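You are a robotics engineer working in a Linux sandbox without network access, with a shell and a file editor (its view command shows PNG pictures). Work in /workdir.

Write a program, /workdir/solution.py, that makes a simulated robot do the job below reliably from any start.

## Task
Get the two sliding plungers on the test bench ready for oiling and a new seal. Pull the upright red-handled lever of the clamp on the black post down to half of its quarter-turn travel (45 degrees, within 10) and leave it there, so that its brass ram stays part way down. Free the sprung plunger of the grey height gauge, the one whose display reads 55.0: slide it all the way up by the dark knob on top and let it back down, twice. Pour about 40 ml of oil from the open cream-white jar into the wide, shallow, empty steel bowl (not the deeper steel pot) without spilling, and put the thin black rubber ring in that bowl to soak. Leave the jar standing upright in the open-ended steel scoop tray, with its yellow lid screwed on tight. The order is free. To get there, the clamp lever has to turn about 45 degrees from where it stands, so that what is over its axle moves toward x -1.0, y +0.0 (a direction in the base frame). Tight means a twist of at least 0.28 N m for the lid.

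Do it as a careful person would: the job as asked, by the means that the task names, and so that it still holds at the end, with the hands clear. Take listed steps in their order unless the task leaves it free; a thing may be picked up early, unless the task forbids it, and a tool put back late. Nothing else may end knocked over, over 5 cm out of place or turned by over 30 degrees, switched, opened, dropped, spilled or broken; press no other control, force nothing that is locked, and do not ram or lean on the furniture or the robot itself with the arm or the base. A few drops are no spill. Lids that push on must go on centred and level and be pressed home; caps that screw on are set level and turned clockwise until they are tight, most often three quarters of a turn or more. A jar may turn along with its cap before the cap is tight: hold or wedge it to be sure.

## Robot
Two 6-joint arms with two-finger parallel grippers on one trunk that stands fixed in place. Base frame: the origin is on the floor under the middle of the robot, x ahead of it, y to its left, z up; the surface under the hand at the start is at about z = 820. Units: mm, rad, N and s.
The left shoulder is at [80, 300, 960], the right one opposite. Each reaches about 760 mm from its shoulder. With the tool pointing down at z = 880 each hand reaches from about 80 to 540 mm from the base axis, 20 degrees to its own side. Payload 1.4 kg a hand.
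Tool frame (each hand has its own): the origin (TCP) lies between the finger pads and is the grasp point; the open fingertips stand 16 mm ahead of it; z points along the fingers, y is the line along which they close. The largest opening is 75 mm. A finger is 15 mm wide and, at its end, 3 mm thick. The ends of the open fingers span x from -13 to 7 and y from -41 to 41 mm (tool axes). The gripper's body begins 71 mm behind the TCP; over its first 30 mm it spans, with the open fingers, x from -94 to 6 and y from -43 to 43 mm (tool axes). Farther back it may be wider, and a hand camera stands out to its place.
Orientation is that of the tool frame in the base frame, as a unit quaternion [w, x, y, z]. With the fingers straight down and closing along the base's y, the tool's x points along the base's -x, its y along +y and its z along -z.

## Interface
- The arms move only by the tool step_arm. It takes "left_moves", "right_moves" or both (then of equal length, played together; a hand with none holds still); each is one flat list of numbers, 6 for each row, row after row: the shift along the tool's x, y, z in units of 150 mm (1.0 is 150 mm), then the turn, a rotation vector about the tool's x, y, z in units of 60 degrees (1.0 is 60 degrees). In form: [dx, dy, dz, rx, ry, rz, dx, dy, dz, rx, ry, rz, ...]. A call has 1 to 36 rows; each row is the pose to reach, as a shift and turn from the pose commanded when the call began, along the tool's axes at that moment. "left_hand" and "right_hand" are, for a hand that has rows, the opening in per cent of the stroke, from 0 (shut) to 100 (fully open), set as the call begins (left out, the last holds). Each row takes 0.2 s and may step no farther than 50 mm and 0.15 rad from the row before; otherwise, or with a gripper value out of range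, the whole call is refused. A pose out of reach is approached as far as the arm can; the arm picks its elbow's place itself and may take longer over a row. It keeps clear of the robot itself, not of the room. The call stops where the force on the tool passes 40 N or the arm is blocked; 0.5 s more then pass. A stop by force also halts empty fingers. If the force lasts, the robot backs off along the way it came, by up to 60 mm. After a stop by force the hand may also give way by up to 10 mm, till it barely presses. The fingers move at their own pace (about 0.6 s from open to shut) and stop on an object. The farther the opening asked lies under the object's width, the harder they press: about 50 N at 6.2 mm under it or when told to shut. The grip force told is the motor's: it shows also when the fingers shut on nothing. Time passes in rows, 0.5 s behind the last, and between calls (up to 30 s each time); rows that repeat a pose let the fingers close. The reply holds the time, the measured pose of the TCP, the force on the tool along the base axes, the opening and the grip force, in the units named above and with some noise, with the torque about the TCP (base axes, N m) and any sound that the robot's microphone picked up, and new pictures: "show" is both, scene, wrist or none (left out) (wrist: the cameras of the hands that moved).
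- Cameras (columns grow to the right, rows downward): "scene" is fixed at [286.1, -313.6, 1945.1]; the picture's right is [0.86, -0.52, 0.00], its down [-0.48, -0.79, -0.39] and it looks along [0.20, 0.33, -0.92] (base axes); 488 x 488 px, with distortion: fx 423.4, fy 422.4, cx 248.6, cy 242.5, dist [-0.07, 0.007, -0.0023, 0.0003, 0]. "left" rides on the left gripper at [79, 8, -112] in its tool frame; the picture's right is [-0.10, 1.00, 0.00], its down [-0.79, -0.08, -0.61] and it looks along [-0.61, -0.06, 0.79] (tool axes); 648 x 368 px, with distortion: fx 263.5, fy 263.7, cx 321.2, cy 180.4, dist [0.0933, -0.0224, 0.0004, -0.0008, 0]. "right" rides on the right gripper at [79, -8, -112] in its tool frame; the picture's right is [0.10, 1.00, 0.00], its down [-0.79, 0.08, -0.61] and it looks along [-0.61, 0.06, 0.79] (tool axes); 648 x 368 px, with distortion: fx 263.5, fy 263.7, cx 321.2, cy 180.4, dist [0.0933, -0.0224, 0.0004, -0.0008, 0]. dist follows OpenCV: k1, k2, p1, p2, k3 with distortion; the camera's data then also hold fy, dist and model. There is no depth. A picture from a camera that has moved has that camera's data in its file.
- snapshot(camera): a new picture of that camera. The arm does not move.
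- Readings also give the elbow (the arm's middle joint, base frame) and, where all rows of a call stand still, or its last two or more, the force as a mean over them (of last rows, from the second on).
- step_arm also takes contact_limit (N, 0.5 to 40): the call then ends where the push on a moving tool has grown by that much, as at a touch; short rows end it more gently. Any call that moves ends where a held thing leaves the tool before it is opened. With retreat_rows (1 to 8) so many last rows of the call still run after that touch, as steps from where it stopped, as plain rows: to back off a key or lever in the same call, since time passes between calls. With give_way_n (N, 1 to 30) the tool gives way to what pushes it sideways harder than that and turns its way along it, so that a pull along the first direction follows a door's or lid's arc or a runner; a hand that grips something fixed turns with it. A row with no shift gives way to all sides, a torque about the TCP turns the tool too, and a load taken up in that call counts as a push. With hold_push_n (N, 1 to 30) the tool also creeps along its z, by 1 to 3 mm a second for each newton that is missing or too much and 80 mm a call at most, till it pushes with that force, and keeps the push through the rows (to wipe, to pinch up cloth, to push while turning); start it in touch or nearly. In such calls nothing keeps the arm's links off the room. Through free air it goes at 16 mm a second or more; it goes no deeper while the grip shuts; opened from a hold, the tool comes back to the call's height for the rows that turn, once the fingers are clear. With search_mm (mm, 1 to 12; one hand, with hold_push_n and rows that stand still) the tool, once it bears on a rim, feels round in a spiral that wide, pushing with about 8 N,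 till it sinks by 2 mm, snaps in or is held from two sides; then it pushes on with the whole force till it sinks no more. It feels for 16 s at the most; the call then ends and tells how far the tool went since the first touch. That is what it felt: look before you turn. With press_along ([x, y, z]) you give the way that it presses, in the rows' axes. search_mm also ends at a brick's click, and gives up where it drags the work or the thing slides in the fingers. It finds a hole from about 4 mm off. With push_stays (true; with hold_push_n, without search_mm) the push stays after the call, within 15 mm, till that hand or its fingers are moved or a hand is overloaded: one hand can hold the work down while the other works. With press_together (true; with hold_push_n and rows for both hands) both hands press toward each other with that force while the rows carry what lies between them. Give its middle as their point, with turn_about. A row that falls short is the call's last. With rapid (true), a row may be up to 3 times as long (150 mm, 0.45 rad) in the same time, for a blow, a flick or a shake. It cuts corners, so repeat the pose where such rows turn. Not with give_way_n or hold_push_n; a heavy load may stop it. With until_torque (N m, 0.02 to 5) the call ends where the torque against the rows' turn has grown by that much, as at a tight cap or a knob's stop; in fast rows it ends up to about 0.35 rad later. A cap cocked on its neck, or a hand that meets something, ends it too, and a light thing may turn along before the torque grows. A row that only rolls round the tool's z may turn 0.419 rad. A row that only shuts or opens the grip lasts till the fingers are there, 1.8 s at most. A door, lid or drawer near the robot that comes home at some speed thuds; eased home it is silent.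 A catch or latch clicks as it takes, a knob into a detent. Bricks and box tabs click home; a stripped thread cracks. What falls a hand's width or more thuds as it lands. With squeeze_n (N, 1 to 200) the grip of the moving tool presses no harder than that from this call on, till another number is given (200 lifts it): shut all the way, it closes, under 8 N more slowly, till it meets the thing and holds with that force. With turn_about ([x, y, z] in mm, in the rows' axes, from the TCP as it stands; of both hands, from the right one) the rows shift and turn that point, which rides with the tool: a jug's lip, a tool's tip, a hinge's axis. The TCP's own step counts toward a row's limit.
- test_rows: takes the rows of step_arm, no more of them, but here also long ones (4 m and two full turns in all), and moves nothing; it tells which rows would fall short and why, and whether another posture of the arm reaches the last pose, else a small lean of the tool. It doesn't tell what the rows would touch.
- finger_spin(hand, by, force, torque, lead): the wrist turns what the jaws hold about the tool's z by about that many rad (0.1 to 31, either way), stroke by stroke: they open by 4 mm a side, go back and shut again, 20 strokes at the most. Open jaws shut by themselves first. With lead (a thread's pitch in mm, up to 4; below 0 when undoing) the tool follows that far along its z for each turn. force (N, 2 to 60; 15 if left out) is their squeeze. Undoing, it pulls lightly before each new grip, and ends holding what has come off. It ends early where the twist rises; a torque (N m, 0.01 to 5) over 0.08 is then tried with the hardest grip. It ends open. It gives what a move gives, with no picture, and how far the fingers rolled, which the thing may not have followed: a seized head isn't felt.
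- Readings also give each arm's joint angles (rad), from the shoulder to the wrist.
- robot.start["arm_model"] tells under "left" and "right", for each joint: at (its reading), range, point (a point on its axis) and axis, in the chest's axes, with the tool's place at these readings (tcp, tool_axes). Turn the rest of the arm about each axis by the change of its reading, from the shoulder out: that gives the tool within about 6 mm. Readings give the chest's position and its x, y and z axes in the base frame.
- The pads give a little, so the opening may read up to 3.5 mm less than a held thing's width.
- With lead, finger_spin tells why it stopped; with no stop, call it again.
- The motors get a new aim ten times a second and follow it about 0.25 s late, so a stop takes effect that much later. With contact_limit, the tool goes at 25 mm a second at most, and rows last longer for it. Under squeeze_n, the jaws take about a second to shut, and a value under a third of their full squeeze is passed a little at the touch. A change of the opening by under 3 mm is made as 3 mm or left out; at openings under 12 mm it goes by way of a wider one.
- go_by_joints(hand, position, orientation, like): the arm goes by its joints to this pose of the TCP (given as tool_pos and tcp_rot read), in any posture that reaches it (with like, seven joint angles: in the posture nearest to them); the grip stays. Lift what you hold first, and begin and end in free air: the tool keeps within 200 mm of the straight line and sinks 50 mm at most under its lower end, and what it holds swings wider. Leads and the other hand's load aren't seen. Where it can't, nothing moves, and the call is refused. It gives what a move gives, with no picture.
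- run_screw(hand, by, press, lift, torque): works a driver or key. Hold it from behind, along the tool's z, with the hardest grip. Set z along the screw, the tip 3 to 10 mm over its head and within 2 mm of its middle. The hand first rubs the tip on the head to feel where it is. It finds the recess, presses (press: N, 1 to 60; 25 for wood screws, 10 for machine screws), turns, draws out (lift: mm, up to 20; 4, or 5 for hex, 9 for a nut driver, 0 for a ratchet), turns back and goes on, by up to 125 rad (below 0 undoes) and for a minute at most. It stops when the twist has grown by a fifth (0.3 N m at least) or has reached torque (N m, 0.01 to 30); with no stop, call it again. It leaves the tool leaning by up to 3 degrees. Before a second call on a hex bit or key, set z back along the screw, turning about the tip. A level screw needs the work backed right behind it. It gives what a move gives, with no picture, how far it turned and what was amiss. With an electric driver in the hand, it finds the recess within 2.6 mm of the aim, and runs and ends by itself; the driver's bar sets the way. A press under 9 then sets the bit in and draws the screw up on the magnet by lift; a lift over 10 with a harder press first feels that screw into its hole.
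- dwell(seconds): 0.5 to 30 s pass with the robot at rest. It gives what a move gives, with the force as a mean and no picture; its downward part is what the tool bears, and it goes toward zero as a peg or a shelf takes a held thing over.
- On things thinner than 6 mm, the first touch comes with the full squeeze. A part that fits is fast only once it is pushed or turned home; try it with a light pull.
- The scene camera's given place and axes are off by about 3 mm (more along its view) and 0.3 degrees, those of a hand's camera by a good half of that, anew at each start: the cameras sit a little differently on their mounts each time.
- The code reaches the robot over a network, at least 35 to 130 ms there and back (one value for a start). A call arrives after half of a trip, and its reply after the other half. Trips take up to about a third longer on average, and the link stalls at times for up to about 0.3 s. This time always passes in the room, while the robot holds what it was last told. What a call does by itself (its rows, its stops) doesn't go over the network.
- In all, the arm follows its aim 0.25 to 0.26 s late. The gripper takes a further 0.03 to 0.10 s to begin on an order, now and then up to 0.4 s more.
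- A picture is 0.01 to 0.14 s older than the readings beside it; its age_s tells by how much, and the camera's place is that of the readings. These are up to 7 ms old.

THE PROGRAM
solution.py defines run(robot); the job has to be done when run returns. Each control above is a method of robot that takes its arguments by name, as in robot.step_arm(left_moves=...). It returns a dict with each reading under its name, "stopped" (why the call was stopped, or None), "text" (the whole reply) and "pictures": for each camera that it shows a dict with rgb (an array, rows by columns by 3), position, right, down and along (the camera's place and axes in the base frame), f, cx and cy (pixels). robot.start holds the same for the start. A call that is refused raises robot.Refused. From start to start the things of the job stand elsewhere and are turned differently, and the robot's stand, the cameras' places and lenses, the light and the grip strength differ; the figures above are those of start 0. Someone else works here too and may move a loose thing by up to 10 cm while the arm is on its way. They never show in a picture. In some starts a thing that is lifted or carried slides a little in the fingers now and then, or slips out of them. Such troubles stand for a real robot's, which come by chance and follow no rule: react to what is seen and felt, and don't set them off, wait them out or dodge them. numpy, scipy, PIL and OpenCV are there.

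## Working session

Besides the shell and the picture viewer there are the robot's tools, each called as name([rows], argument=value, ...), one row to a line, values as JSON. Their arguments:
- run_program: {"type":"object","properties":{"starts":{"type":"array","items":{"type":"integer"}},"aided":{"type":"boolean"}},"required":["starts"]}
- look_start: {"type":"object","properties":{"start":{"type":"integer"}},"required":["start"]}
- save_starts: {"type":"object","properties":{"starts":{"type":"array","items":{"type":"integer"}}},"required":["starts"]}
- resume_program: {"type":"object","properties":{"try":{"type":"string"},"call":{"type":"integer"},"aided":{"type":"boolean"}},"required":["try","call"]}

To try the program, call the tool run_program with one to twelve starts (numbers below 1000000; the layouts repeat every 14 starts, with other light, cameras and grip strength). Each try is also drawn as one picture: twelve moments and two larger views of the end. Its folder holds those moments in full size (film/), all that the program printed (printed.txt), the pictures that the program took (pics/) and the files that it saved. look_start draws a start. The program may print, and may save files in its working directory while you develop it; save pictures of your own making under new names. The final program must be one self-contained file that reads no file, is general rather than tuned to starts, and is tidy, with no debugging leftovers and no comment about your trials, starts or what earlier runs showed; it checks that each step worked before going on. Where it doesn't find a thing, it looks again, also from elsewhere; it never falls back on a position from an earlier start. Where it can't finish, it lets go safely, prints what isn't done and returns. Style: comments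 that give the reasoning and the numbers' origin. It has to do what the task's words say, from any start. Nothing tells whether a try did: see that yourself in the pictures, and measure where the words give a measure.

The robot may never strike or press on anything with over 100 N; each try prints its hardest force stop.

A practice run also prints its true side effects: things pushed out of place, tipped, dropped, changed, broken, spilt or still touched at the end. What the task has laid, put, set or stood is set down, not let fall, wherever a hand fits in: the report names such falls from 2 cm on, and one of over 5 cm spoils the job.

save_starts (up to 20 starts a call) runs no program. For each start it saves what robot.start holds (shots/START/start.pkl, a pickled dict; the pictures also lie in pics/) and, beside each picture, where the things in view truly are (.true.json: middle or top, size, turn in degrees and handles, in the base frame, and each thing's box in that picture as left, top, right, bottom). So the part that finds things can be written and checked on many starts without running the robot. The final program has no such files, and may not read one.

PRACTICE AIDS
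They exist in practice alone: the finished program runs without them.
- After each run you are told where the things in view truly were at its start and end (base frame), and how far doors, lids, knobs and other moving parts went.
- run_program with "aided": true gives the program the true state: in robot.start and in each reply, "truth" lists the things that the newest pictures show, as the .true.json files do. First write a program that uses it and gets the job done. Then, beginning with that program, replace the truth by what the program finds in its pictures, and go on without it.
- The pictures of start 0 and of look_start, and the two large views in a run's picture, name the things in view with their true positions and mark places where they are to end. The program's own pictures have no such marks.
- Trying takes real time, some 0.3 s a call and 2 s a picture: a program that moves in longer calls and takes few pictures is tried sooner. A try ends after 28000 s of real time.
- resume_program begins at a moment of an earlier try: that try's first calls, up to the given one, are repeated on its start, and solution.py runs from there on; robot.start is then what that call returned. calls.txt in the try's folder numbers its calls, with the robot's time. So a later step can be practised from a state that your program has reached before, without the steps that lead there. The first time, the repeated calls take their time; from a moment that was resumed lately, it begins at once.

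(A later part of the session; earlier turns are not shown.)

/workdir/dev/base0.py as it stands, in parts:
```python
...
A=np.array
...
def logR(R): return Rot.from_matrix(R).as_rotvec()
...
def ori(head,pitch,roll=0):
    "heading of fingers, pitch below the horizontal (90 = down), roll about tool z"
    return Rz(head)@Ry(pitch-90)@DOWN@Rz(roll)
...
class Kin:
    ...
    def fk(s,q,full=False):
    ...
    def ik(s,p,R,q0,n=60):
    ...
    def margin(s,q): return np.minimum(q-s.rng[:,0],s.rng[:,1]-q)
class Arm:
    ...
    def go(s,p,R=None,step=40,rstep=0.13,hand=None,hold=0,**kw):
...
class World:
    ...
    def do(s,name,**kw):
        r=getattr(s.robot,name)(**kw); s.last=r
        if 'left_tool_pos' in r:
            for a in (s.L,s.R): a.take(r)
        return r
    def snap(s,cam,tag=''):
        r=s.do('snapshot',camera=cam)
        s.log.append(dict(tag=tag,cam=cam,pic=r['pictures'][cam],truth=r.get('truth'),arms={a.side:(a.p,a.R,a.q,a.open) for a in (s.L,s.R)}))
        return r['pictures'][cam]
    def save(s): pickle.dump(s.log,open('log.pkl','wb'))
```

View /workdir/runs/003_start3/film.png

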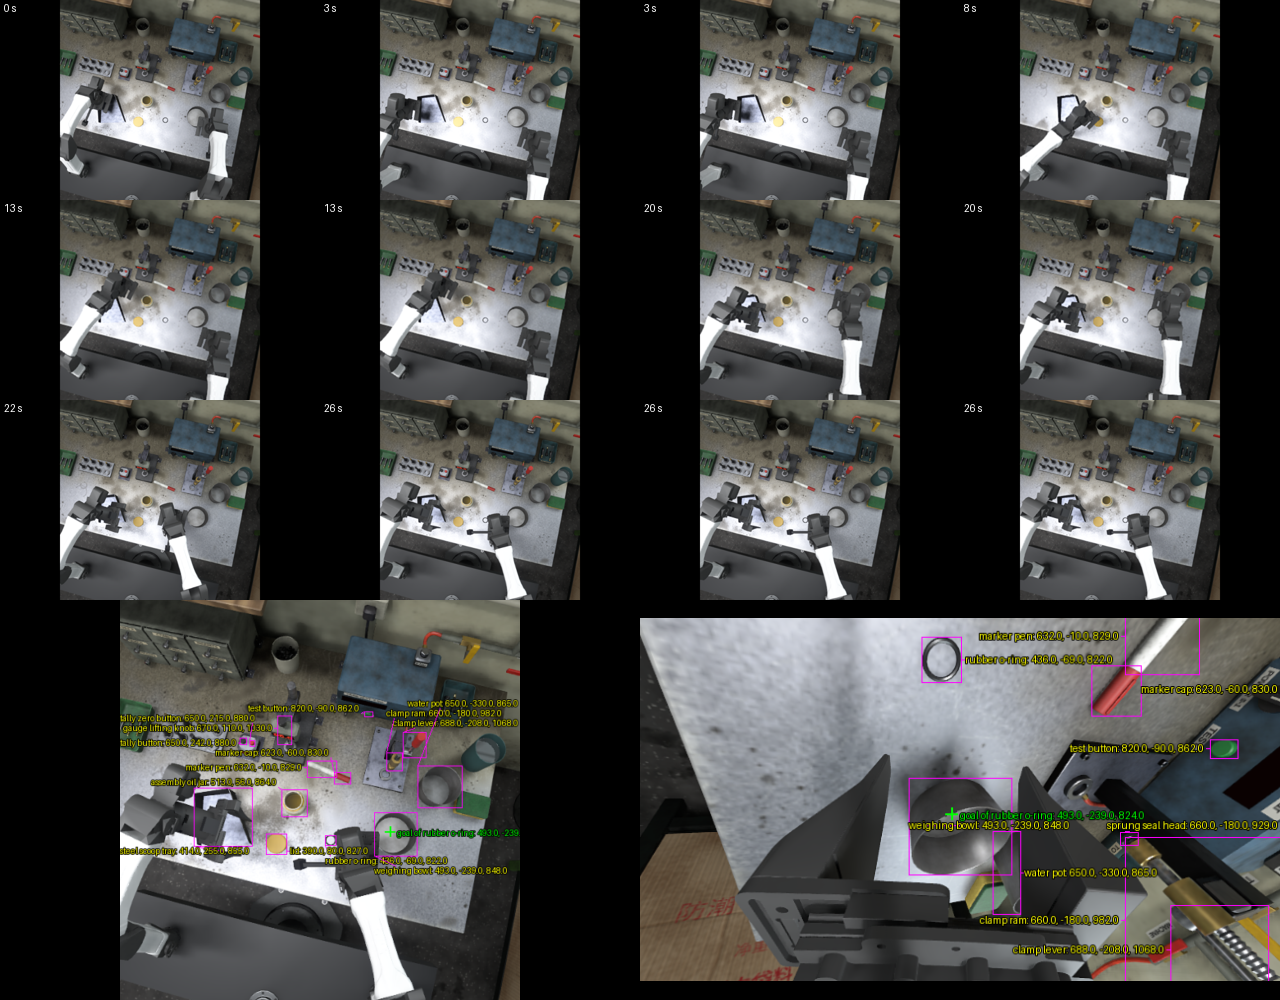

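```bash
cd /workdir; cat > dev/mont.py <<'E'
import cv2,numpy as np,sys,os
out=sys.argv[1]; cols=int(sys.argv[2]); sc=float(sys.argv[3]); fs=sys.argv[4:]
ims=[]
for f in fs:
    im=cv2.imread(f); im=cv2.resize(im,None,fx=sc,fy=sc,interpolation=cv2.INTER_CUBIC if sc>1 else cv2.INTER_AREA)
    cv2.putText(im,os.path.basename(f)[:-4],(5,18),0,0.6,(0,255,255),2); ims.append(im)
h=max(i.shape[0] for i in ims); w=max(i.shape[1] for i in ims)
rows=(len(ims)+cols-1)//cols
M=np.zeros((rows*h,cols*w,3),np.uint8)
for k,i in enumerate(ims): M[k//cols*h:k//cols*h+i.shape[0],k%cols*w:k%cols*w+i.shape[1]]=i
cv2.imwrite(out,M)
E
cd runs/003_start3/pics; python3 /workdir/dev/mont.py /workdir/v/a.png 3 1 004_left.png 007_left.png 009_left.png 011_left.png 014_left.png 016_left.png 018_left.png 021_right.png 023_right.png 027_left.png 030_left.png 032_left.png
```

```text
(no output)
```

View /workdir/v/a.png

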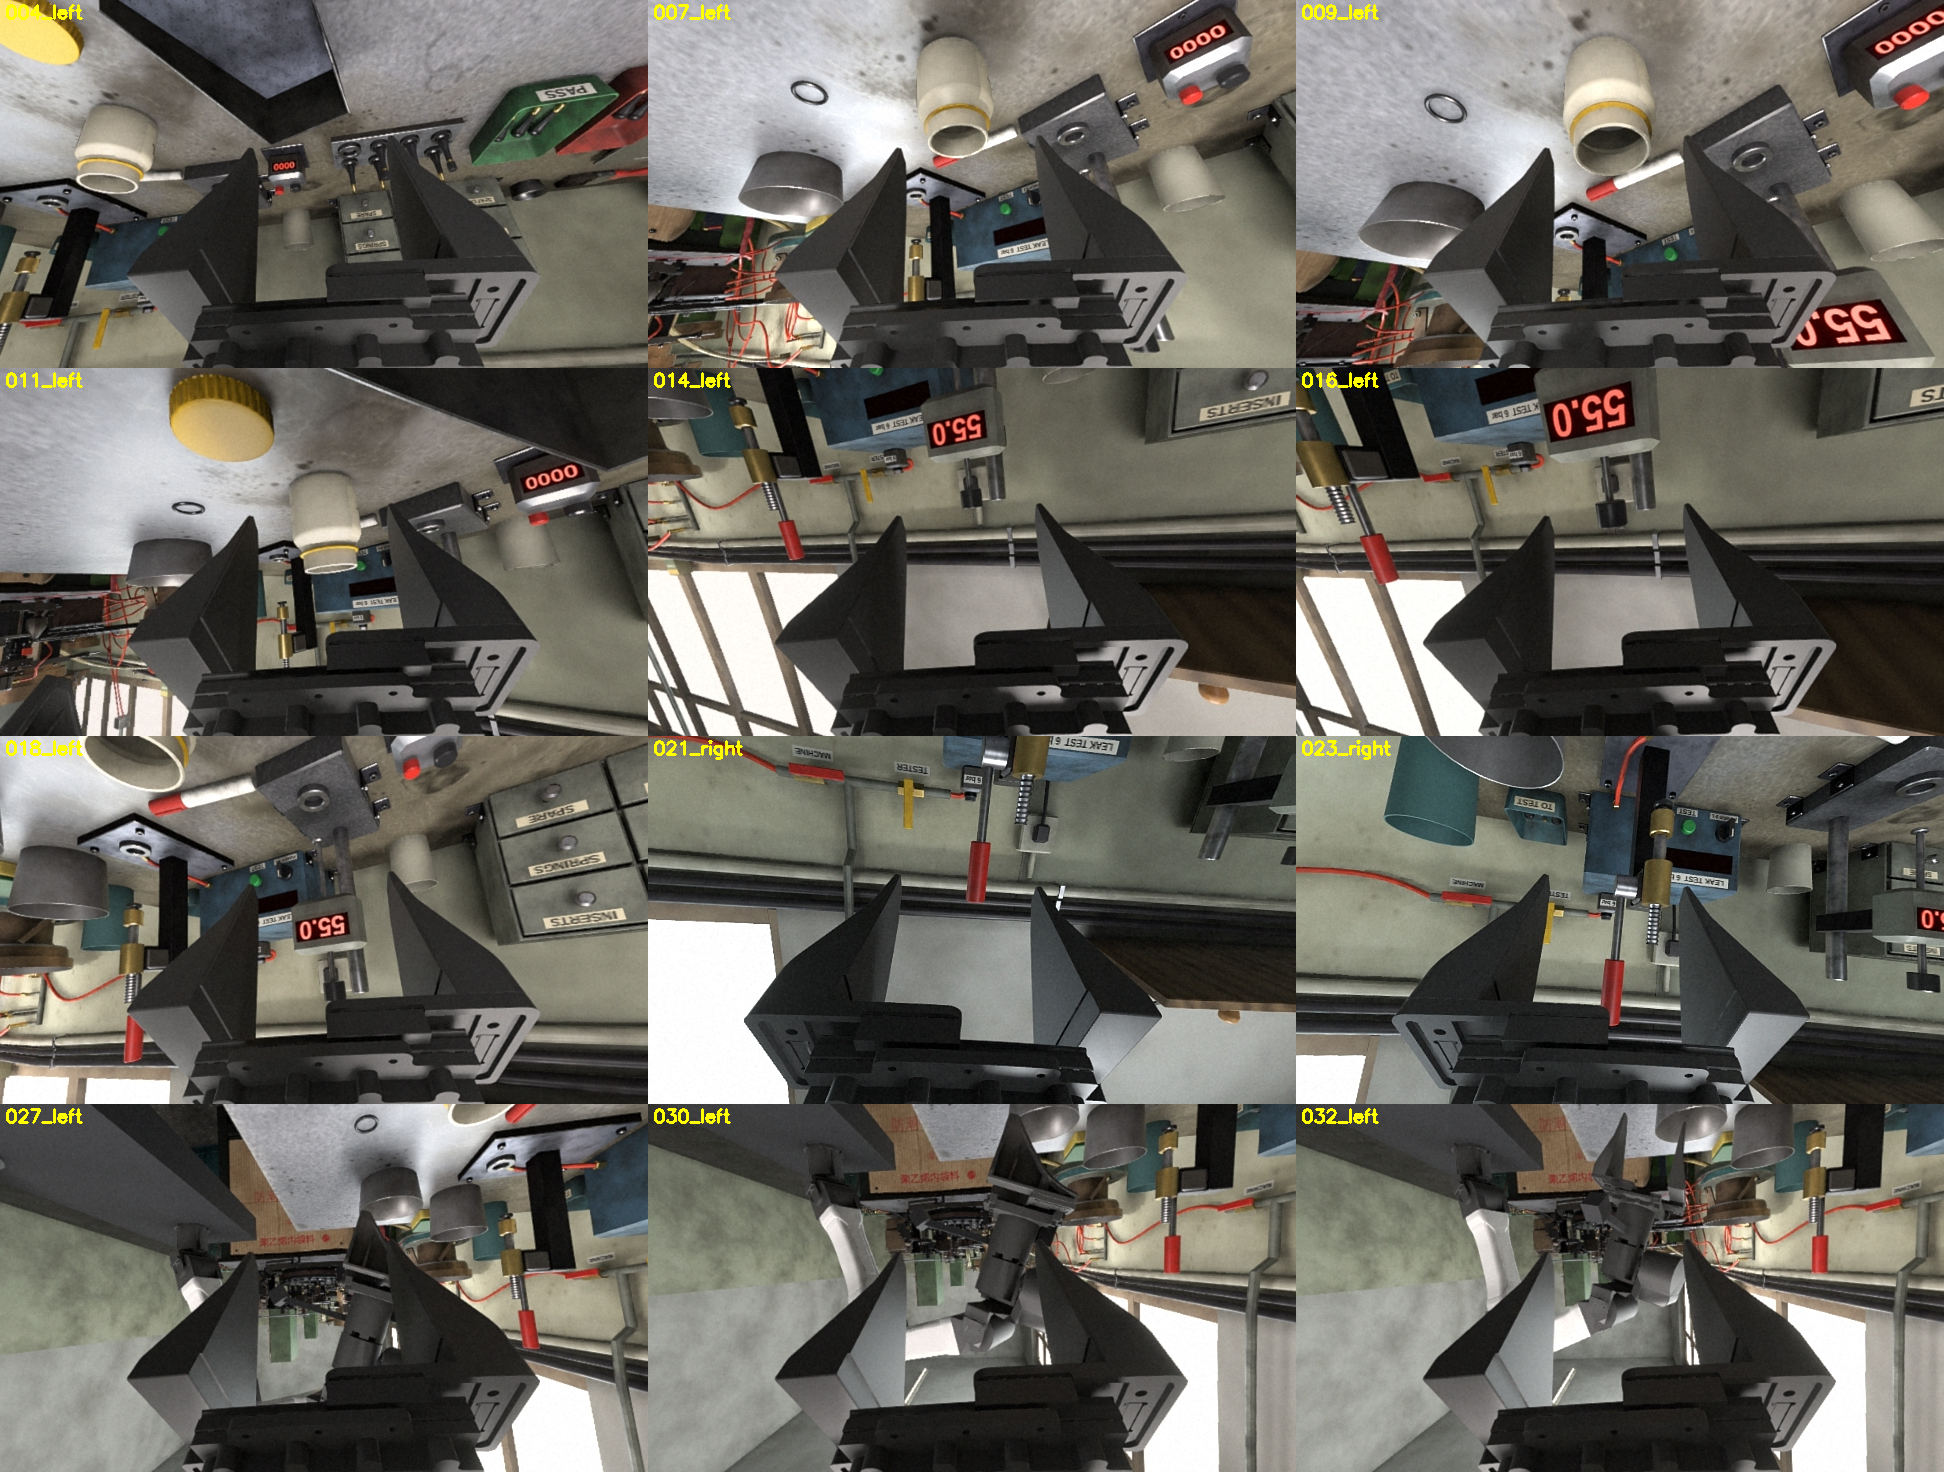

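```bash
cd /workdir; python3 -c "
import cv2,numpy as np
d='runs/003_start3/pics/'
def c(f,x0,y0,w,h,s): return cv2.resize(cv2.imread(d+f)[y0:y0+h,x0:x0+w][::-1,::-1],None,fx=s,fy=s,interpolation=cv2.INTER_CUBIC)
g=lambda im:(255*(im/255.)**0.6).astype(np.uint8)
a=np.hstack([g(c('030_left.png',220,0,240,260,3)),g(c('032_left.png',220,0,240,260,3))])
b=np.hstack([c('009_left.png',230,20,160,170,3),c('011_left.png',245,60,160,170,3),c('016_left.png',230,10,160,170,3)])
cv2.imwrite('v/a.png',np.vstack([a,b]))
"
```

```text
(no output)
```

View /workdir/v/a.png

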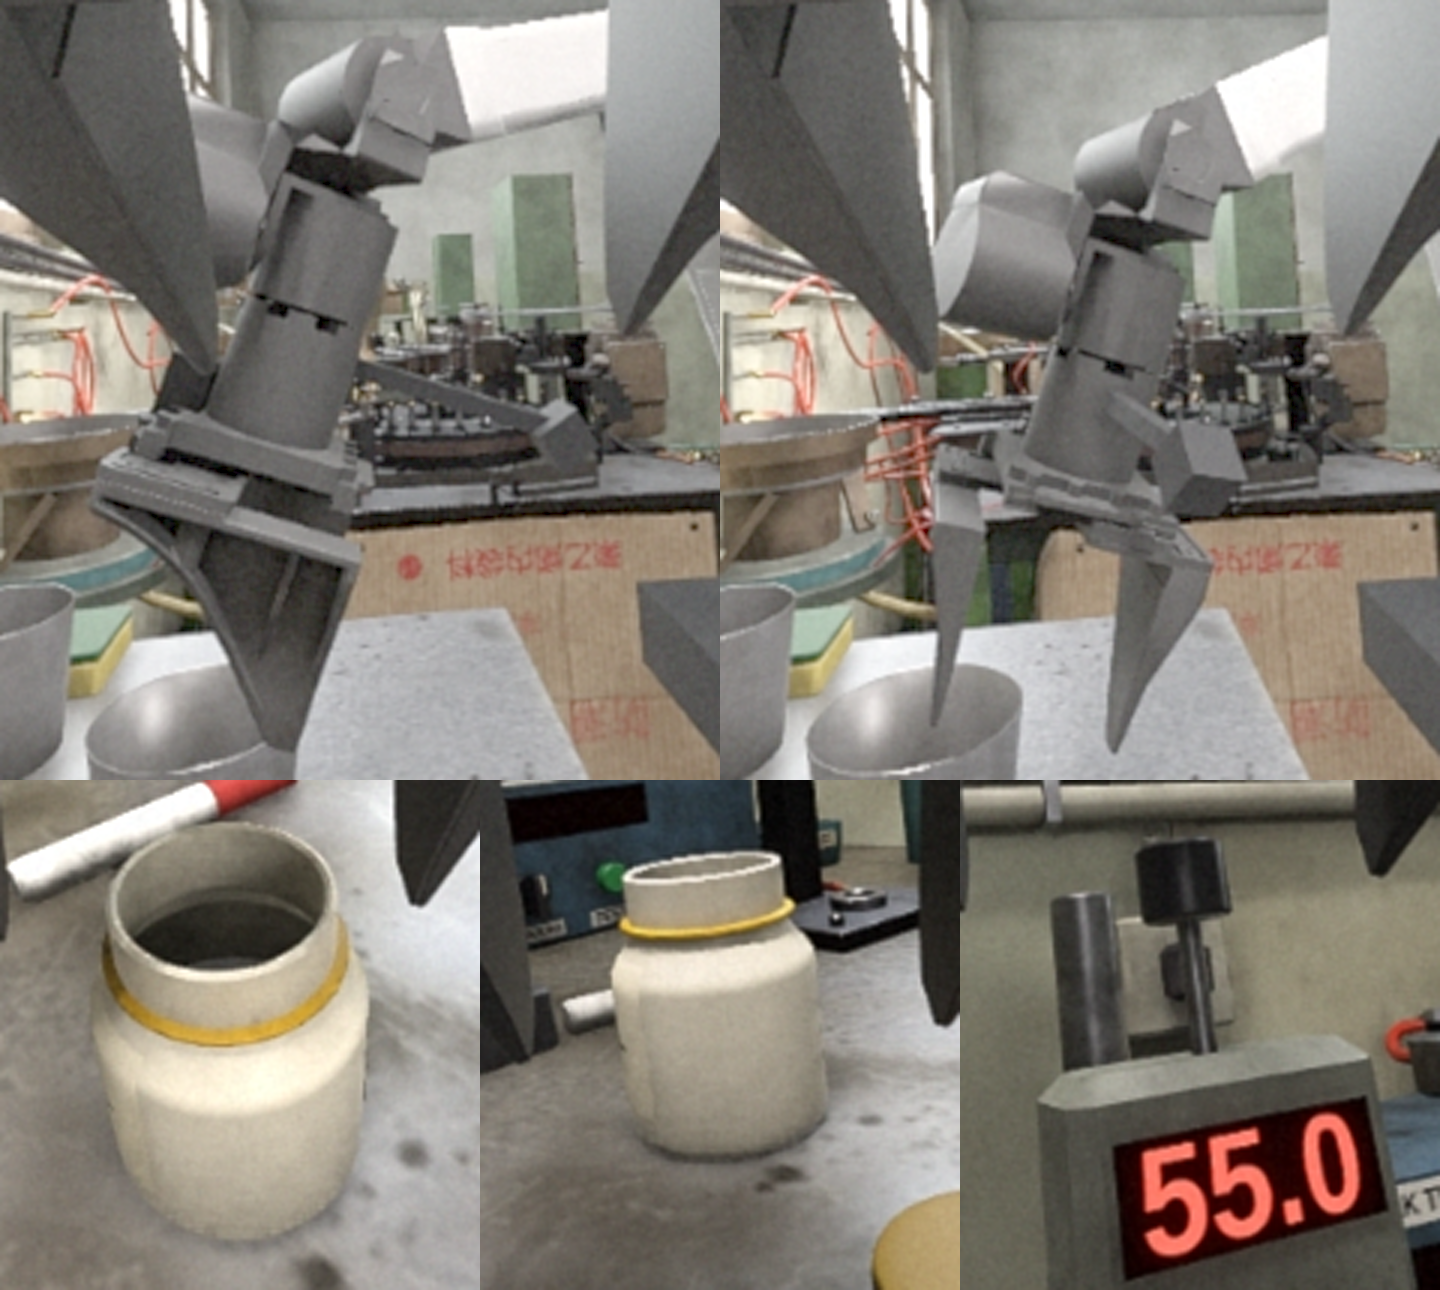

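```bash
cd /workdir/dev; cat > cam.py <<'E'
from base0 import *
class Cam:
    def __init__(s,p):
        s.o=A(p['position'],float); u,_,v=np.linalg.svd(A([p['right'],p['down'],p['along']],float).T); s.R=u@v
        s.K=A([[p['f'],0,p['cx']],[0,p.get('fy',p['f']),p['cy']],[0,0,1.]]); s.d=A(p.get('dist',[0]*5),float); s.rgb=p.get('rgb')
    def px(s,P):
        c=(np.atleast_2d(P)-s.o)@s.R; x=c[:,:2]/c[:,2:]; r2=(x**2).sum(1,keepdims=True); k1,k2,p1,p2,k3=s.d
        u,v=x[:,:1],x[:,1:]
        y=x*(1+r2*(k1+r2*(k2+r2*k3)))+np.hstack([2*p1*u*v+p2*(r2+2*u*u),p1*(r2+2*v*v)+2*p2*u*v])
        return y*[s.K[0,0],s.K[1,1]]+s.K[:2,2]
    def ray(s,uv):
        n=cv2.undistortPointsIter(A(uv,float).reshape(-1,1,2),s.K,s.d,None,None,(3,30,1e-9)).reshape(-1,2)
        r=np.c_[n,np.ones(len(n))]@s.R.T; return r/np.linalg.norm(r,axis=1,keepdims=True)
    def at_z(s,uv,z):
        r=s.ray(uv); return s.o+r*((z-s.o[2])/r[:,2:])
E
cat > t3.py <<'E'
from cam import *
import sys
np.set_printoptions(precision=1,suppress=True,linewidth=170)
log=pickle.load(open(sys.argv[1]+'/log.pkl','rb'))
for e in log:
    c=Cam(e['pic']); print('==',e['cam'],e['tag'])
    if e['cam']!='scene':
        p,R,q,o=e['arms'][e['cam']]; print('   cam in tool',R.T@(c.o-p), (R.T@c.R).round(3).tolist())
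    for t in e['truth']:
        if 'box' in t and 'centre' in t:
            b=A(t['box']); print('  ',t['name'],b,'d=',(b[:2]+b[2:])/2-c.px(A(t['centre']))[0])
E
python3 t3.py ../runs/003_start3 | head -120
```

```text
== scene 
== left 
   cam in tool [  79.3    8.3 -113.8] [[-0.098, -0.787, -0.609], [0.995, -0.079, -0.058], [-0.002, -0.612, 0.791]]
== right 
   cam in tool [  78.8   -7.6 -112.4] [[0.1, -0.786, -0.61], [0.995, 0.078, 0.063], [-0.002, -0.614, 0.79]]
== left jar60
   cam in tool [  79.4    6.8 -112.7] [[-0.097, -0.787, -0.61], [0.995, -0.077, -0.059], [-0.001, -0.612, 0.791]]
== left jar70
   cam in tool [  79.3    7.9 -113.6] [[-0.098, -0.786, -0.611], [0.995, -0.078, -0.059], [-0.001, -0.614, 0.789]]
== left jar45
   cam in tool [  79.     7.7 -113.9] [[-0.099, -0.787, -0.609], [0.995, -0.079, -0.059], [-0.002, -0.612, 0.791]]
== left knob20
   cam in tool [  78.2    8.2 -113.3] [[-0.098, -0.787, -0.609], [0.995, -0.079, -0.058], [-0.003, -0.611, 0.791]]
== left knob20b
   cam in tool [  78.6    7.6 -113. ] [[-0.099, -0.787, -0.609], [0.995, -0.079, -0.058], [-0.002, -0.611, 0.791]]
== left knob45
   cam in tool [  79.1    8.  -113.9] [[-0.097, -0.786, -0.611], [0.995, -0.079, -0.057], [-0.003, -0.613, 0.79]]
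== right lev
   cam in tool [  79.1   -8.1 -112. ] [[0.097, -0.787, -0.609], [0.995, 0.076, 0.059], [-0.0, -0.612, 0.791]]
== right lev
   cam in tool [  78.7   -8.  -112. ] [[0.096, -0.787, -0.61], [0.995, 0.075, 0.06], [-0.002, -0.613, 0.79]]
== left hand
   cam in tool [  78.5    6.4 -113.3] [[-0.096, -0.787, -0.609], [0.995, -0.077, -0.058], [-0.001, -0.612, 0.791]]
== scene 
== left hand
   cam in tool [  78.4    7.1 -113.1] [[-0.098, -0.788, -0.607], [0.995, -0.078, -0.06], [0.0, -0.61, 0.792]]
== left hand
   cam in tool [  78.6    6.6 -113. ] [[-0.097, -0.788, -0.608], [0.995, -0.078, -0.058], [-0.001, -0.611, 0.792]]
== scene 
```

```bash
cd /workdir/dev; python3 -c "
import pickle
log=pickle.load(open('../runs/003_start3/log.pkl','rb'))
for e in log[:5]: print(e['cam'],e['truth']); print()
"; cat ../shots/3/pics/000_left.true.json
```

```text
scene [{'name': 'clamp lever', 'centre': [688.0, -208.0, 1068.0], 'handles': [[688.0, -209.0, 1108.0]], 'moves': 'turns', 'axis': [0.0, -1.0, 0.0], 'pivot': [688.0, -194.0, 1003.0], 'now': 0.0, 'shut_open': [0.0, 90.0]}, {'name': 'gauge lifting knob', 'centre': [670.0, 110.0, 1030.0], 'handles': [[670.0, 110.0, 1069.0]], 'moves': 'slides', 'axis': [0.0, 0.0, 1.0], 'now': -0.0, 'shut_open': [0.0, 40.0]}, {'name': 'rubber o-ring', 'centre': [436.0, -69.0, 822.0], 'size': [32.0, 30.0, 4.0], 'yaw': -89.0, 'tilt': 0, 'foot_top_z': [820.0, 824.0]}, {'name': 'weigh bowl', 'top': [493.0, -239.0, 824.0], 'size': [76.0, 76.0], 'yaw': -8.0}, {'name': 'assembly oil jar', 'centre': [513.0, 56.0, 864.0], 'size': [68.0, 68.0, 88.0], 'yaw': 69.0, 'tilt': 0, 'foot_top_z': [820.0, 908.0]}, {'name': 'weighing bowl', 'centre': [493.0, -239.0, 848.0], 'size': [120.0, 117.0, 55.0], 'yaw': -8.0, 'tilt': 0, 'foot_top_z': [820.0, 875.0]}, {'name':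 'steel scoop tray', 'top': [438.0, 261.0, 822.0], 'size': [80.0, 70.0], 'yaw': 26.0}, {'name': 'steel scoop tray', 'centre': [414.0, 255.0, 855.0], 'size': [172.0, 151.0, 70.0], 'yaw': 26.0, 'tilt': 0, 'foot_top_z': [820.0, 890.0]}, {'name': 'lid', 'centre': [390.0, 80.0, 827.0], 'size': [58.0, 57.0, 15.0], 'yaw': -180.0, 'tilt': 0, 'foot_top_z': [820.0, 835.0]}, {'name': 'dust cap', 'centre': [628.0, 386.0, 889.0], 'size': [13.0, 12.0, 13.0], 'yaw': -180.0, 'tilt': 0, 'foot_top_z': [882.0, 895.0]}, {'name': 'capped sample valve', 'centre': [628.0, 386.0, 862.0], 'size': [18.0, 18.0, 60.0], 'yaw': -180.0, 'tilt': 0, 'foot_top_z': [832.0, 892.0]}, {'name': 'dust cap', 'centre': [628.0, 434.0, 889.0], 'size': [13.0, 12.0, 13.0], 'yaw': -180.0, 'tilt': 0, 'foot_top_z': [882.0, 895.0]}, {'name': 'tally button', 'centre': [650.0, 242.0, 880.0], 'moves': 'slides', 'axis': [0.0, 0.0, -1.0], 'now': -0.0, 'shut_open': [0.0, 4.0]}, {'name': 'clamp ram', 'centre': [660.0, -180.0, 982.0], 'moves': 'slides', 'axis': [0.0, 0.0, -1.0], 'now': 0.0, 'shut_open': [0.0, 33.0]}, {'name': 'tally zero button', 'centre': [650.0, 215.0, 880.0], 'moves': 'slides', 'axis': [0.0, 0.0, -1.0], 'now': -0.0, 'shut_open': [0.0, 4.0]}, {'name': 'water pot', 'centre': [650.0, -330.0, 865.0], 'size': [110.0, 107.0, 90.0], 'yaw': 180.0, 'tilt': 0, 'foot_top_z': [820.0, 910.0]}]

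left [{'name': 'clamp lever', 'centre': [688.0, -208.0, 1068.0], 'handles': [[688.0, -209.0, 1108.0]], 'moves': 'turns', 'axis': [0.0, -1.0, 0.0], 'pivot': [688.0, -194.0, 1003.0], 'now': 0.0, 'shut_open': [0.0, 90.0]}, {'name': 'gauge lifting knob', 'centre': [670.0, 110.0, 1030.0], 'handles': [[670.0, 110.0, 1069.0]], 'moves': 'slides', 'axis': [0.0, 0.0, 1.0], 'now': -0.0, 'shut_open': [0.0, 40.0]}, {'name': 'rubber o-ring', 'centre': [436.0, -69.0, 822.0], 'size': [32.0, 30.0, 4.0], 'yaw': -89.0, 'tilt': 0, 'foot_top_z': [820.0, 824.0]}, {'name': 'weigh bowl', 'top': [493.0, -239.0, 824.0], 'size': [76.0, 76.0], 'yaw': -8.0}, {'name': 'assembly oil jar', 'centre': [513.0, 56.0, 864.0], 'size': [68.0, 68.0, 88.0], 'yaw': 69.0, 'tilt': 0, 'foot_top_z': [820.0, 908.0]}, {'name': 'weighing bowl', 'centre': [493.0, -239.0, 848.0], 'size': [120.0, 117.0, 55.0], 'yaw': -8.0, 'tilt': 0, 'foot_top_z': [820.0, 875.0]}, {'name': 'steel scoop tray', 'top': [438.0, 261.0, 822.0], 'size': [80.0, 70.0], 'yaw': 26.0}, {'name': 'steel scoop tray', 'centre': [414.0, 255.0, 855.0], 'size': [172.0, 151.0, 70.0], 'yaw': 26.0, 'tilt': 0, 'foot_top_z': [820.0, 890.0]}, {'name': 'lid', 'centre': [390.0, 80.0, 827.0], 'size': [58.0, 57.0, 15.0], 'yaw': -180.0, 'tilt': 0, 'foot_top_z': [820.0, 835.0]}, {'name': 'dust cap', 'centre': [628.0, 386.0, 889.0], 'size': [13.0, 12.0, 13.0], 'yaw': -180.0, 'tilt': 0, 'foot_top_z': [882.0, 895.0]}, {'name': 'capped sample valve', 'centre': [628.0, 386.0, 862.0], 'size': [18.0, 18.0, 60.0], 'yaw': -180.0, 'tilt': 0, 'foot_top_z': [832.0, 892.0]}, {'name': 'dust cap', 'centre': [628.0, 434.0, 889.0], 'size': [13.0, 12.0, 13.0], 'yaw': -180.0, 'tilt': 0, 'foot_top_z': [882.0, 895.0]}, {'name': 'tally button', 'centre': [650.0, 242.0, 880.0], 'moves': 'slides',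 'axis': [0.0, 0.0, -1.0], 'now': -0.0, 'shut_open': [0.0, 4.0]}, {'name': 'clamp ram', 'centre': [660.0, -180.0, 982.0], 'moves': 'slides', 'axis': [0.0, 0.0, -1.0], 'now': 0.0, 'shut_open': [0.0, 33.0]}, {'name': 'tally zero button', 'centre': [650.0, 215.0, 880.0], 'moves': 'slides', 'axis': [0.0, 0.0, -1.0], 'now': -0.0, 'shut_open': [0.0, 4.0]}, {'name': 'water pot', 'centre': [650.0, -330.0, 865.0], 'size': [110.0, 107.0, 90.0], 'yaw': 180.0, 'tilt': 0, 'foot_top_z': [820.0, 910.0]}]

right [{'name': 'clamp lever', 'centre': [688.0, -208.0, 1068.0], 'handles': [[688.0, -209.0, 1108.0]], 'moves': 'turns', 'axis': [0.0, -1.0, 0.0], 'pivot': [688.0, -194.0, 1003.0], 'now': 0.0, 'shut_open': [0.0, 90.0]}, {'name': 'gauge lifting knob', 'centre': [670.0, 110.0, 1030.0], 'handles': [[670.0, 110.0, 1069.0]], 'moves': 'slides', 'axis': [0.0, 0.0, 1.0], 'now': -0.0, 'shut_open': [0.0, 40.0]}, {'name': 'rubber o-ring', 'centre': [436.0, -69.0, 822.0], 'size': [32.0, 30.0, 4.0], 'yaw': -89.0, 'tilt': 0, 'foot_top_z': [820.0, 824.0]}, {'name': 'weigh bowl', 'top': [493.0, -239.0, 824.0], 'size': [76.0, 76.0], 'yaw': -8.0}, {'name': 'assembly oil jar', 'centre': [513.0, 56.0, 864.0], 'size': [68.0, 68.0, 88.0], 'yaw': 69.0, 'tilt': 0, 'foot_top_z': [820.0, 908.0]}, {'name': 'weighing bowl', 'centre': [493.0, -239.0, 848.0], 'size': [120.0, 117.0, 55.0], 'yaw': -8.0, 'tilt': 0, 'foot_top_z': [820.0, 875.0]}, {'name': 'steel scoop tray', 'top': [438.0, 261.0, 822.0], 'size': [80.0, 70.0], 'yaw': 26.0}, {'name': 'steel scoop tray', 'centre': [414.0, 255.0, 855.0], 'size': [172.0, 151.0, 70.0], 'yaw': 26.0, 'tilt': 0, 'foot_top_z': [820.0, 890.0]}, {'name': 'lid', 'centre': [390.0, 80.0, 827.0], 'size': [58.0, 57.0, 15.0], 'yaw': -180.0, 'tilt': 0, 'foot_top_z': [820.0, 835.0]}, {'name':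 'dust cap', 'centre': [628.0, 386.0, 889.0], 'size': [13.0, 12.0, 13.0], 'yaw': -180.0, 'tilt': 0, 'foot_top_z': [882.0, 895.0]}, {'name': 'capped sample valve', 'centre': [628.0, 386.0, 862.0], 'size': [18.0, 18.0, 60.0], 'yaw': -180.0, 'tilt': 0, 'foot_top_z': [832.0, 892.0]}, {'name': 'dust cap', 'centre': [628.0, 434.0, 889.0], 'size': [13.0, 12.0, 13.0], 'yaw': -180.0, 'tilt': 0, 'foot_top_z': [882.0, 895.0]}, {'name': 'tally button', 'centre': [650.0, 242.0, 880.0], 'moves': 'slides', 'axis': [0.0, 0.0, -1.0], 'now': -0.0, 'shut_open': [0.0, 4.0]}, {'name': 'clamp ram', 'centre': [660.0, -180.0, 982.0], 'moves': 'slides', 'axis': [0.0, 0.0, -1.0], 'now': 0.0, 'shut_open': [0.0, 33.0]}, {'name': 'tally zero button', 'centre': [650.0, 215.0, 880.0], 'moves': 'slides', 'axis': [0.0, 0.0, -1.0], 'now': -0.0, 'shut_open': [0.0, 4.0]}, {'name': 'water pot', 'centre': [650.0, -330.0, 865.0], 'size': [110.0, 107.0, 90.0], 'yaw': 180.0, 'tilt': 0, 'foot_top_z': [820.0, 910.0]}]

left [{'name': 'clamp lever', 'centre': [688.0, -208.0, 1068.0], 'handles': [[688.0, -209.0, 1108.0]], 'moves': 'turns', 'axis': [0.0, -1.0, 0.0], 'pivot': [688.0, -194.0, 1003.0], 'now': 0.0, 'shut_open': [0.0, 90.0]}, {'name': 'gauge lifting knob', 'centre': [670.0, 110.0, 1030.0], 'handles': [[670.0, 110.0, 1069.0]], 'moves': 'slides', 'axis': [0.0, 0.0, 1.0], 'now': -0.0, 'shut_open': [0.0, 40.0]}, {'name': 'rubber o-ring', 'centre': [436.0, -69.0, 822.0], 'size': [32.0, 30.0, 4.0], 'yaw': -89.0, 'tilt': 0, 'foot_top_z': [820.0, 824.0]}, {'name': 'weigh bowl', 'top': [493.0, -239.0, 824.0], 'size': [76.0, 76.0], 'yaw': -8.0}, {'name': 'assembly oil jar', 'centre': [513.0, 56.0, 864.0], 'size': [68.0, 68.0, 88.0], 'yaw': 69.0, 'tilt': 0, 'foot_top_z': [820.0, 908.0]}, {'name': 'weighing bowl', 'centre':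 [493.0, -239.0, 848.0], 'size': [120.0, 117.0, 55.0], 'yaw': -8.0, 'tilt': 0, 'foot_top_z': [820.0, 875.0]}, {'name': 'steel scoop tray', 'top': [438.0, 261.0, 822.0], 'size': [80.0, 70.0], 'yaw': 26.0}, {'name': 'lid', 'centre': [390.0, 80.0, 827.0], 'size': [58.0, 57.0, 15.0], 'yaw': -180.0, 'tilt': 0, 'foot_top_z': [820.0, 835.0]}, {'name': 'steel scoop tray', 'centre': [414.0, 255.0, 855.0], 'size': [172.0, 151.0, 70.0], 'yaw': 26.0, 'tilt': 0, 'foot_top_z': [820.0, 890.0]}, {'name': 'tally zero button', 'centre': [650.0, 215.0, 880.0], 'moves': 'slides', 'axis': [0.0, 0.0, -1.0], 'now': -0.0, 'shut_open': [0.0, 4.0]}, {'name': 'marker pen', 'centre': [632.0, -10.0, 829.0], 'size': [17.0, 17.0, 121.0], 'yaw': -10.0, 'tilt': 90, 'foot_top_z': [820.0, 838.0]}, {'name': 'tally button', 'centre': [650.0, 242.0, 880.0], 'moves': 'slides', 'axis': [0.0, 0.0, -1.0], 'now': -0.0, 'shut_open': [0.0, 4.0]}, {'name': 'marker cap', 'centre': [623.0, -60.0, 830.0], 'size': [18.0, 20.0, 44.0], 'yaw': -10.0, 'tilt': 90, 'foot_top_z': [820.0, 841.0]}, {'name': 'clamp ram', 'centre': [660.0, -180.0, 982.0], 'moves': 'slides', 'axis': [0.0, 0.0, -1.0], 'now': 0.0, 'shut_open': [0.0, 33.0]}, {'name': 'water pot', 'centre': [650.0, -330.0, 865.0], 'size': [110.0, 107.0, 90.0], 'yaw': 180.0, 'tilt': 0, 'foot_top_z': [820.0, 910.0]}, {'name': 'sprung seal head', 'centre': [660.0, -180.0, 929.0], 'moves': 'slides', 'axis': [0.0, 0.0, 1.0], 'now': -0.0, 'shut_open': [0.0, 5.0]}]

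left [{'name': 'clamp lever', 'centre': [688.0, -208.0, 1068.0], 'handles': [[688.0, -209.0, 1108.0]], 'moves': 'turns', 'axis': [0.0, -1.0, 0.0], 'pivot': [688.0, -194.0, 1003.0], 'now': 0.0, 'shut_open': [0.0, 90.0]}, {'name': 'gauge lifting knob', 'centre': [670.0, 110.0, 1030.0], 'handles': [[670.0, 110.0, 1069.0]], 'moves': 'slides', 'axis': [0.0, 0.0, 1.0], 'now': -0.0, 'shut_open': [0.0, 40.0]}, {'name': 'rubber o-ring', 'centre': [436.0, -69.0, 822.0], 'size': [32.0, 30.0, 4.0], 'yaw': -89.0, 'tilt': 0, 'foot_top_z': [820.0, 824.0]}, {'name': 'weigh bowl', 'top': [493.0, -239.0, 824.0], 'size': [76.0, 76.0], 'yaw': -8.0}, {'name': 'assembly oil jar', 'centre': [513.0, 56.0, 864.0], 'size': [68.0, 68.0, 88.0], 'yaw': 69.0, 'tilt': 0, 'foot_top_z': [820.0, 908.0]}, {'name': 'weighing bowl', 'centre': [493.0, -239.0, 848.0], 'size': [120.0, 117.0, 55.0], 'yaw': -8.0, 'tilt': 0, 'foot_top_z': [820.0, 875.0]}, {'name': 'steel scoop tray', 'top': [438.0, 261.0, 822.0], 'size': [80.0, 70.0], 'yaw': 26.0}, {'name': 'lid', 'centre': [390.0, 80.0, 827.0], 'size': [58.0, 57.0, 15.0], 'yaw': -180.0, 'tilt': 0, 'foot_top_z': [820.0, 835.0]}, {'name': 'marker pen', 'centre': [632.0, -10.0, 829.0], 'size': [17.0, 17.0, 121.0], 'yaw': -10.0, 'tilt': 90, 'foot_top_z': [820.0, 838.0]}, {'name': 'marker cap', 'centre': [623.0, -60.0, 830.0], 'size': [18.0, 20.0, 44.0], 'yaw': -10.0, 'tilt': 90, 'foot_top_z': [820.0, 841.0]}, {'name': 'tally zero button', 'centre': [650.0, 215.0, 880.0], 'moves': 'slides', 'axis': [0.0, 0.0, -1.0], 'now': -0.0, 'shut_open': [0.0, 4.0]}, {'name': 'steel scoop tray', 'centre': [414.0, 255.0, 855.0], 'size': [172.0, 151.0, 70.0], 'yaw': 26.0, 'tilt': 0, 'foot_top_z': [820.0, 890.0]}, {'name': 'tally button', 'centre': [650.0, 242.0, 880.0], 'moves': 'slides',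 'axis': [0.0, 0.0, -1.0], 'now': -0.0, 'shut_open': [0.0, 4.0]}, {'name': 'sprung seal head', 'centre': [660.0, -180.0, 929.0], 'moves': 'slides', 'axis': [0.0, 0.0, 1.0], 'now': -0.0, 'shut_open': [0.0, 5.0]}, {'name': 'clamp ram', 'centre': [660.0, -180.0, 982.0], 'moves': 'slides', 'axis': [0.0, 0.0, -1.0], 'now': 0.0, 'shut_open': [0.0, 33.0]}, {'name': 'water pot', 'centre': [650.0, -330.0, 865.0], 'size': [110.0, 107.0, 90.0], 'yaw': 180.0, 'tilt': 0, 'foot_top_z': [820.0, 910.0]}]

{"time_s": 0.0, "things": [{"name": "clamp lever", "centre": [688.0, -208.0, 1068.0], "handles": [[688.0, -209.0, 1108.0]], "moves": "turns", "axis": [0.0, -1.0, 0.0], "pivot": [688.0, -194.0, 1003.0], "now": 0.0, "shut_open": [0.0, 90.0]}, {"name": "gauge lifting knob", "centre": [670.0, 110.0, 1030.0], "handles": [[670.0, 110.0, 1069.0]], "moves": "slides", "axis": [0.0, 0.0, 1.0], "now": -0.0, "shut_open": [0.0, 40.0]}, {"name": "rubber o-ring", "centre": [436.0, -69.0, 822.0], "size": [32.0, 30.0, 4.0], "yaw": -89.0, "tilt": 0, "foot_top_z": [820.0, 824.0]}, {"name": "weigh bowl", "top": [493.0, -239.0, 824.0], "size": [76.0, 76.0], "yaw": -8.0}, {"name": "assembly oil jar", "centre": [513.0, 56.0, 864.0], "size": [68.0, 68.0, 88.0], "yaw": 69.0, "tilt": 0, "foot_top_z": [820.0, 908.0], "box": [-25, 243, 121, 379]}, {"name": "weighing bowl", "centre": [493.0, -239.0, 848.0], "size": [120.0, 117.0, 55.0], "yaw": -8.0, "tilt": 0, "foot_top_z": [820.0, 875.0]}, {"name": "steel scoop tray", "top": [438.0, 261.0, 822.0], "size": [80.0, 70.0], "yaw": 26.0}, {"name": "steel scoop tray", "centre": [414.0, 255.0, 855.0], "size": [172.0, 151.0, 70.0], "yaw": 26.0, "tilt": 0, "foot_top_z": [820.0, 890.0], "box": [53, -4, 383, 307]}, {"name": "lid", "centre": [390.0, 80.0, 827.0], "size": [58.0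, 57.0, 15.0], "yaw": -180.0, "tilt": 0, "foot_top_z": [820.0, 835.0], "box": [-23, 112, 49, 196]}, {"name": "dust cap", "centre": [628.0, 386.0, 889.0], "size": [13.0, 12.0, 13.0], "yaw": -180.0, "tilt": 0, "foot_top_z": [882.0, 895.0]}, {"name": "capped sample valve", "centre": [628.0, 386.0, 862.0], "size": [18.0, 18.0, 60.0], "yaw": -180.0, "tilt": 0, "foot_top_z": [832.0, 892.0]}, {"name": "water pot", "centre": [650.0, -330.0, 865.0], "size": [110.0, 107.0, 90.0], "yaw": 180.0, "tilt": 0, "foot_top_z": [820.0, 910.0]}, {"name": "tally button", "centre": [650.0, 242.0, 880.0], "moves": "slides", "axis": [0.0, 0.0, -1.0], "now": -0.0, "shut_open": [0.0, 4.0]}, {"name": "dust cap", "centre": [628.0, 434.0, 889.0], "size": [13.0, 12.0, 13.0], "yaw": -180.0, "tilt": 0, "foot_top_z": [882.0, 895.0], "box": [484, 343, 505, 362]}, {"name": "tally zero button", "centre": [650.0, 215.0, 880.0], "moves": "slides", "axis": [0.0, 0.0, -1.0], "now": -0.0, "shut_open": [0.0, 4.0]}, {"name": "capped sample valve", "centre": [628.0, 434.0, 862.0], "size": [18.0, 18.0, 60.0], "yaw": -180.0, "tilt": 0, "foot_top_z": [832.0, 892.0]}]}
```

```bash
cd /workdir/dev; cat > e2.py <<'E'
def run(robot):
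    np.set_printoptions(precision=2,suppress=True,linewidth=150)
    W=World(robot); L,R=W.L,W.R
    rng=np.random.default_rng(1)
    L.go([330,330,990],ori(0,75)); R.go([330,-330,990],ori(0,75))
    W.snap('scene')
    for a,sg in ((L,1),(R,-1)):
        n=0
        while n<24:
            p=A([rng.uniform(300,480),sg*rng.uniform(-60,300),rng.uniform(945,1010)])
            h=np.degrees(np.arctan2(p[1]-sg*300,p[0]-60))
            Rr=ori(h+rng.uniform(-20,20),rng.uniform(50,90),rng.uniform(-40,40))
            q,e=a.kin.ik(p,Rr,a.q)
            if e>0.5 or a.kin.margin(q).min()<0.1: continue
            ps=[a.kin.fk(a.q+(q-a.q)*i/16) for i in range(1,17)]
            if min(x[0][2] for x in ps)<940: continue
            W.do('step_arm',**{a.side+'_moves':a.rows(ps+ps[-1:]*2)})
            print(n,(a.p-p).round(1),np.degrees(logR(a.R@Rr.T)).round(1),a.F,a.T)
            W.snap(a.side); n+=1
            if n%6==0:
                # the same place, reached from two sides
                p0,R0=a.p.copy(),a.R.copy()
                for k in (1,-1):
                    d=k*A([.08,.03,-.03,.1,.1,.15])
                    ps=[a.kin.fk(q+d*f) for f in (.5,1,1,.5,0,0,0)]
                    W.do('step_arm',**{a.side+'_moves':a.rows(ps)}); W.snap(a.side,'back')
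        a.go([330,sg*330,990],ori(0,75))
    W.save()
E
cat base0.py e2.py > ../solution.py
```

```text
(no output)
```

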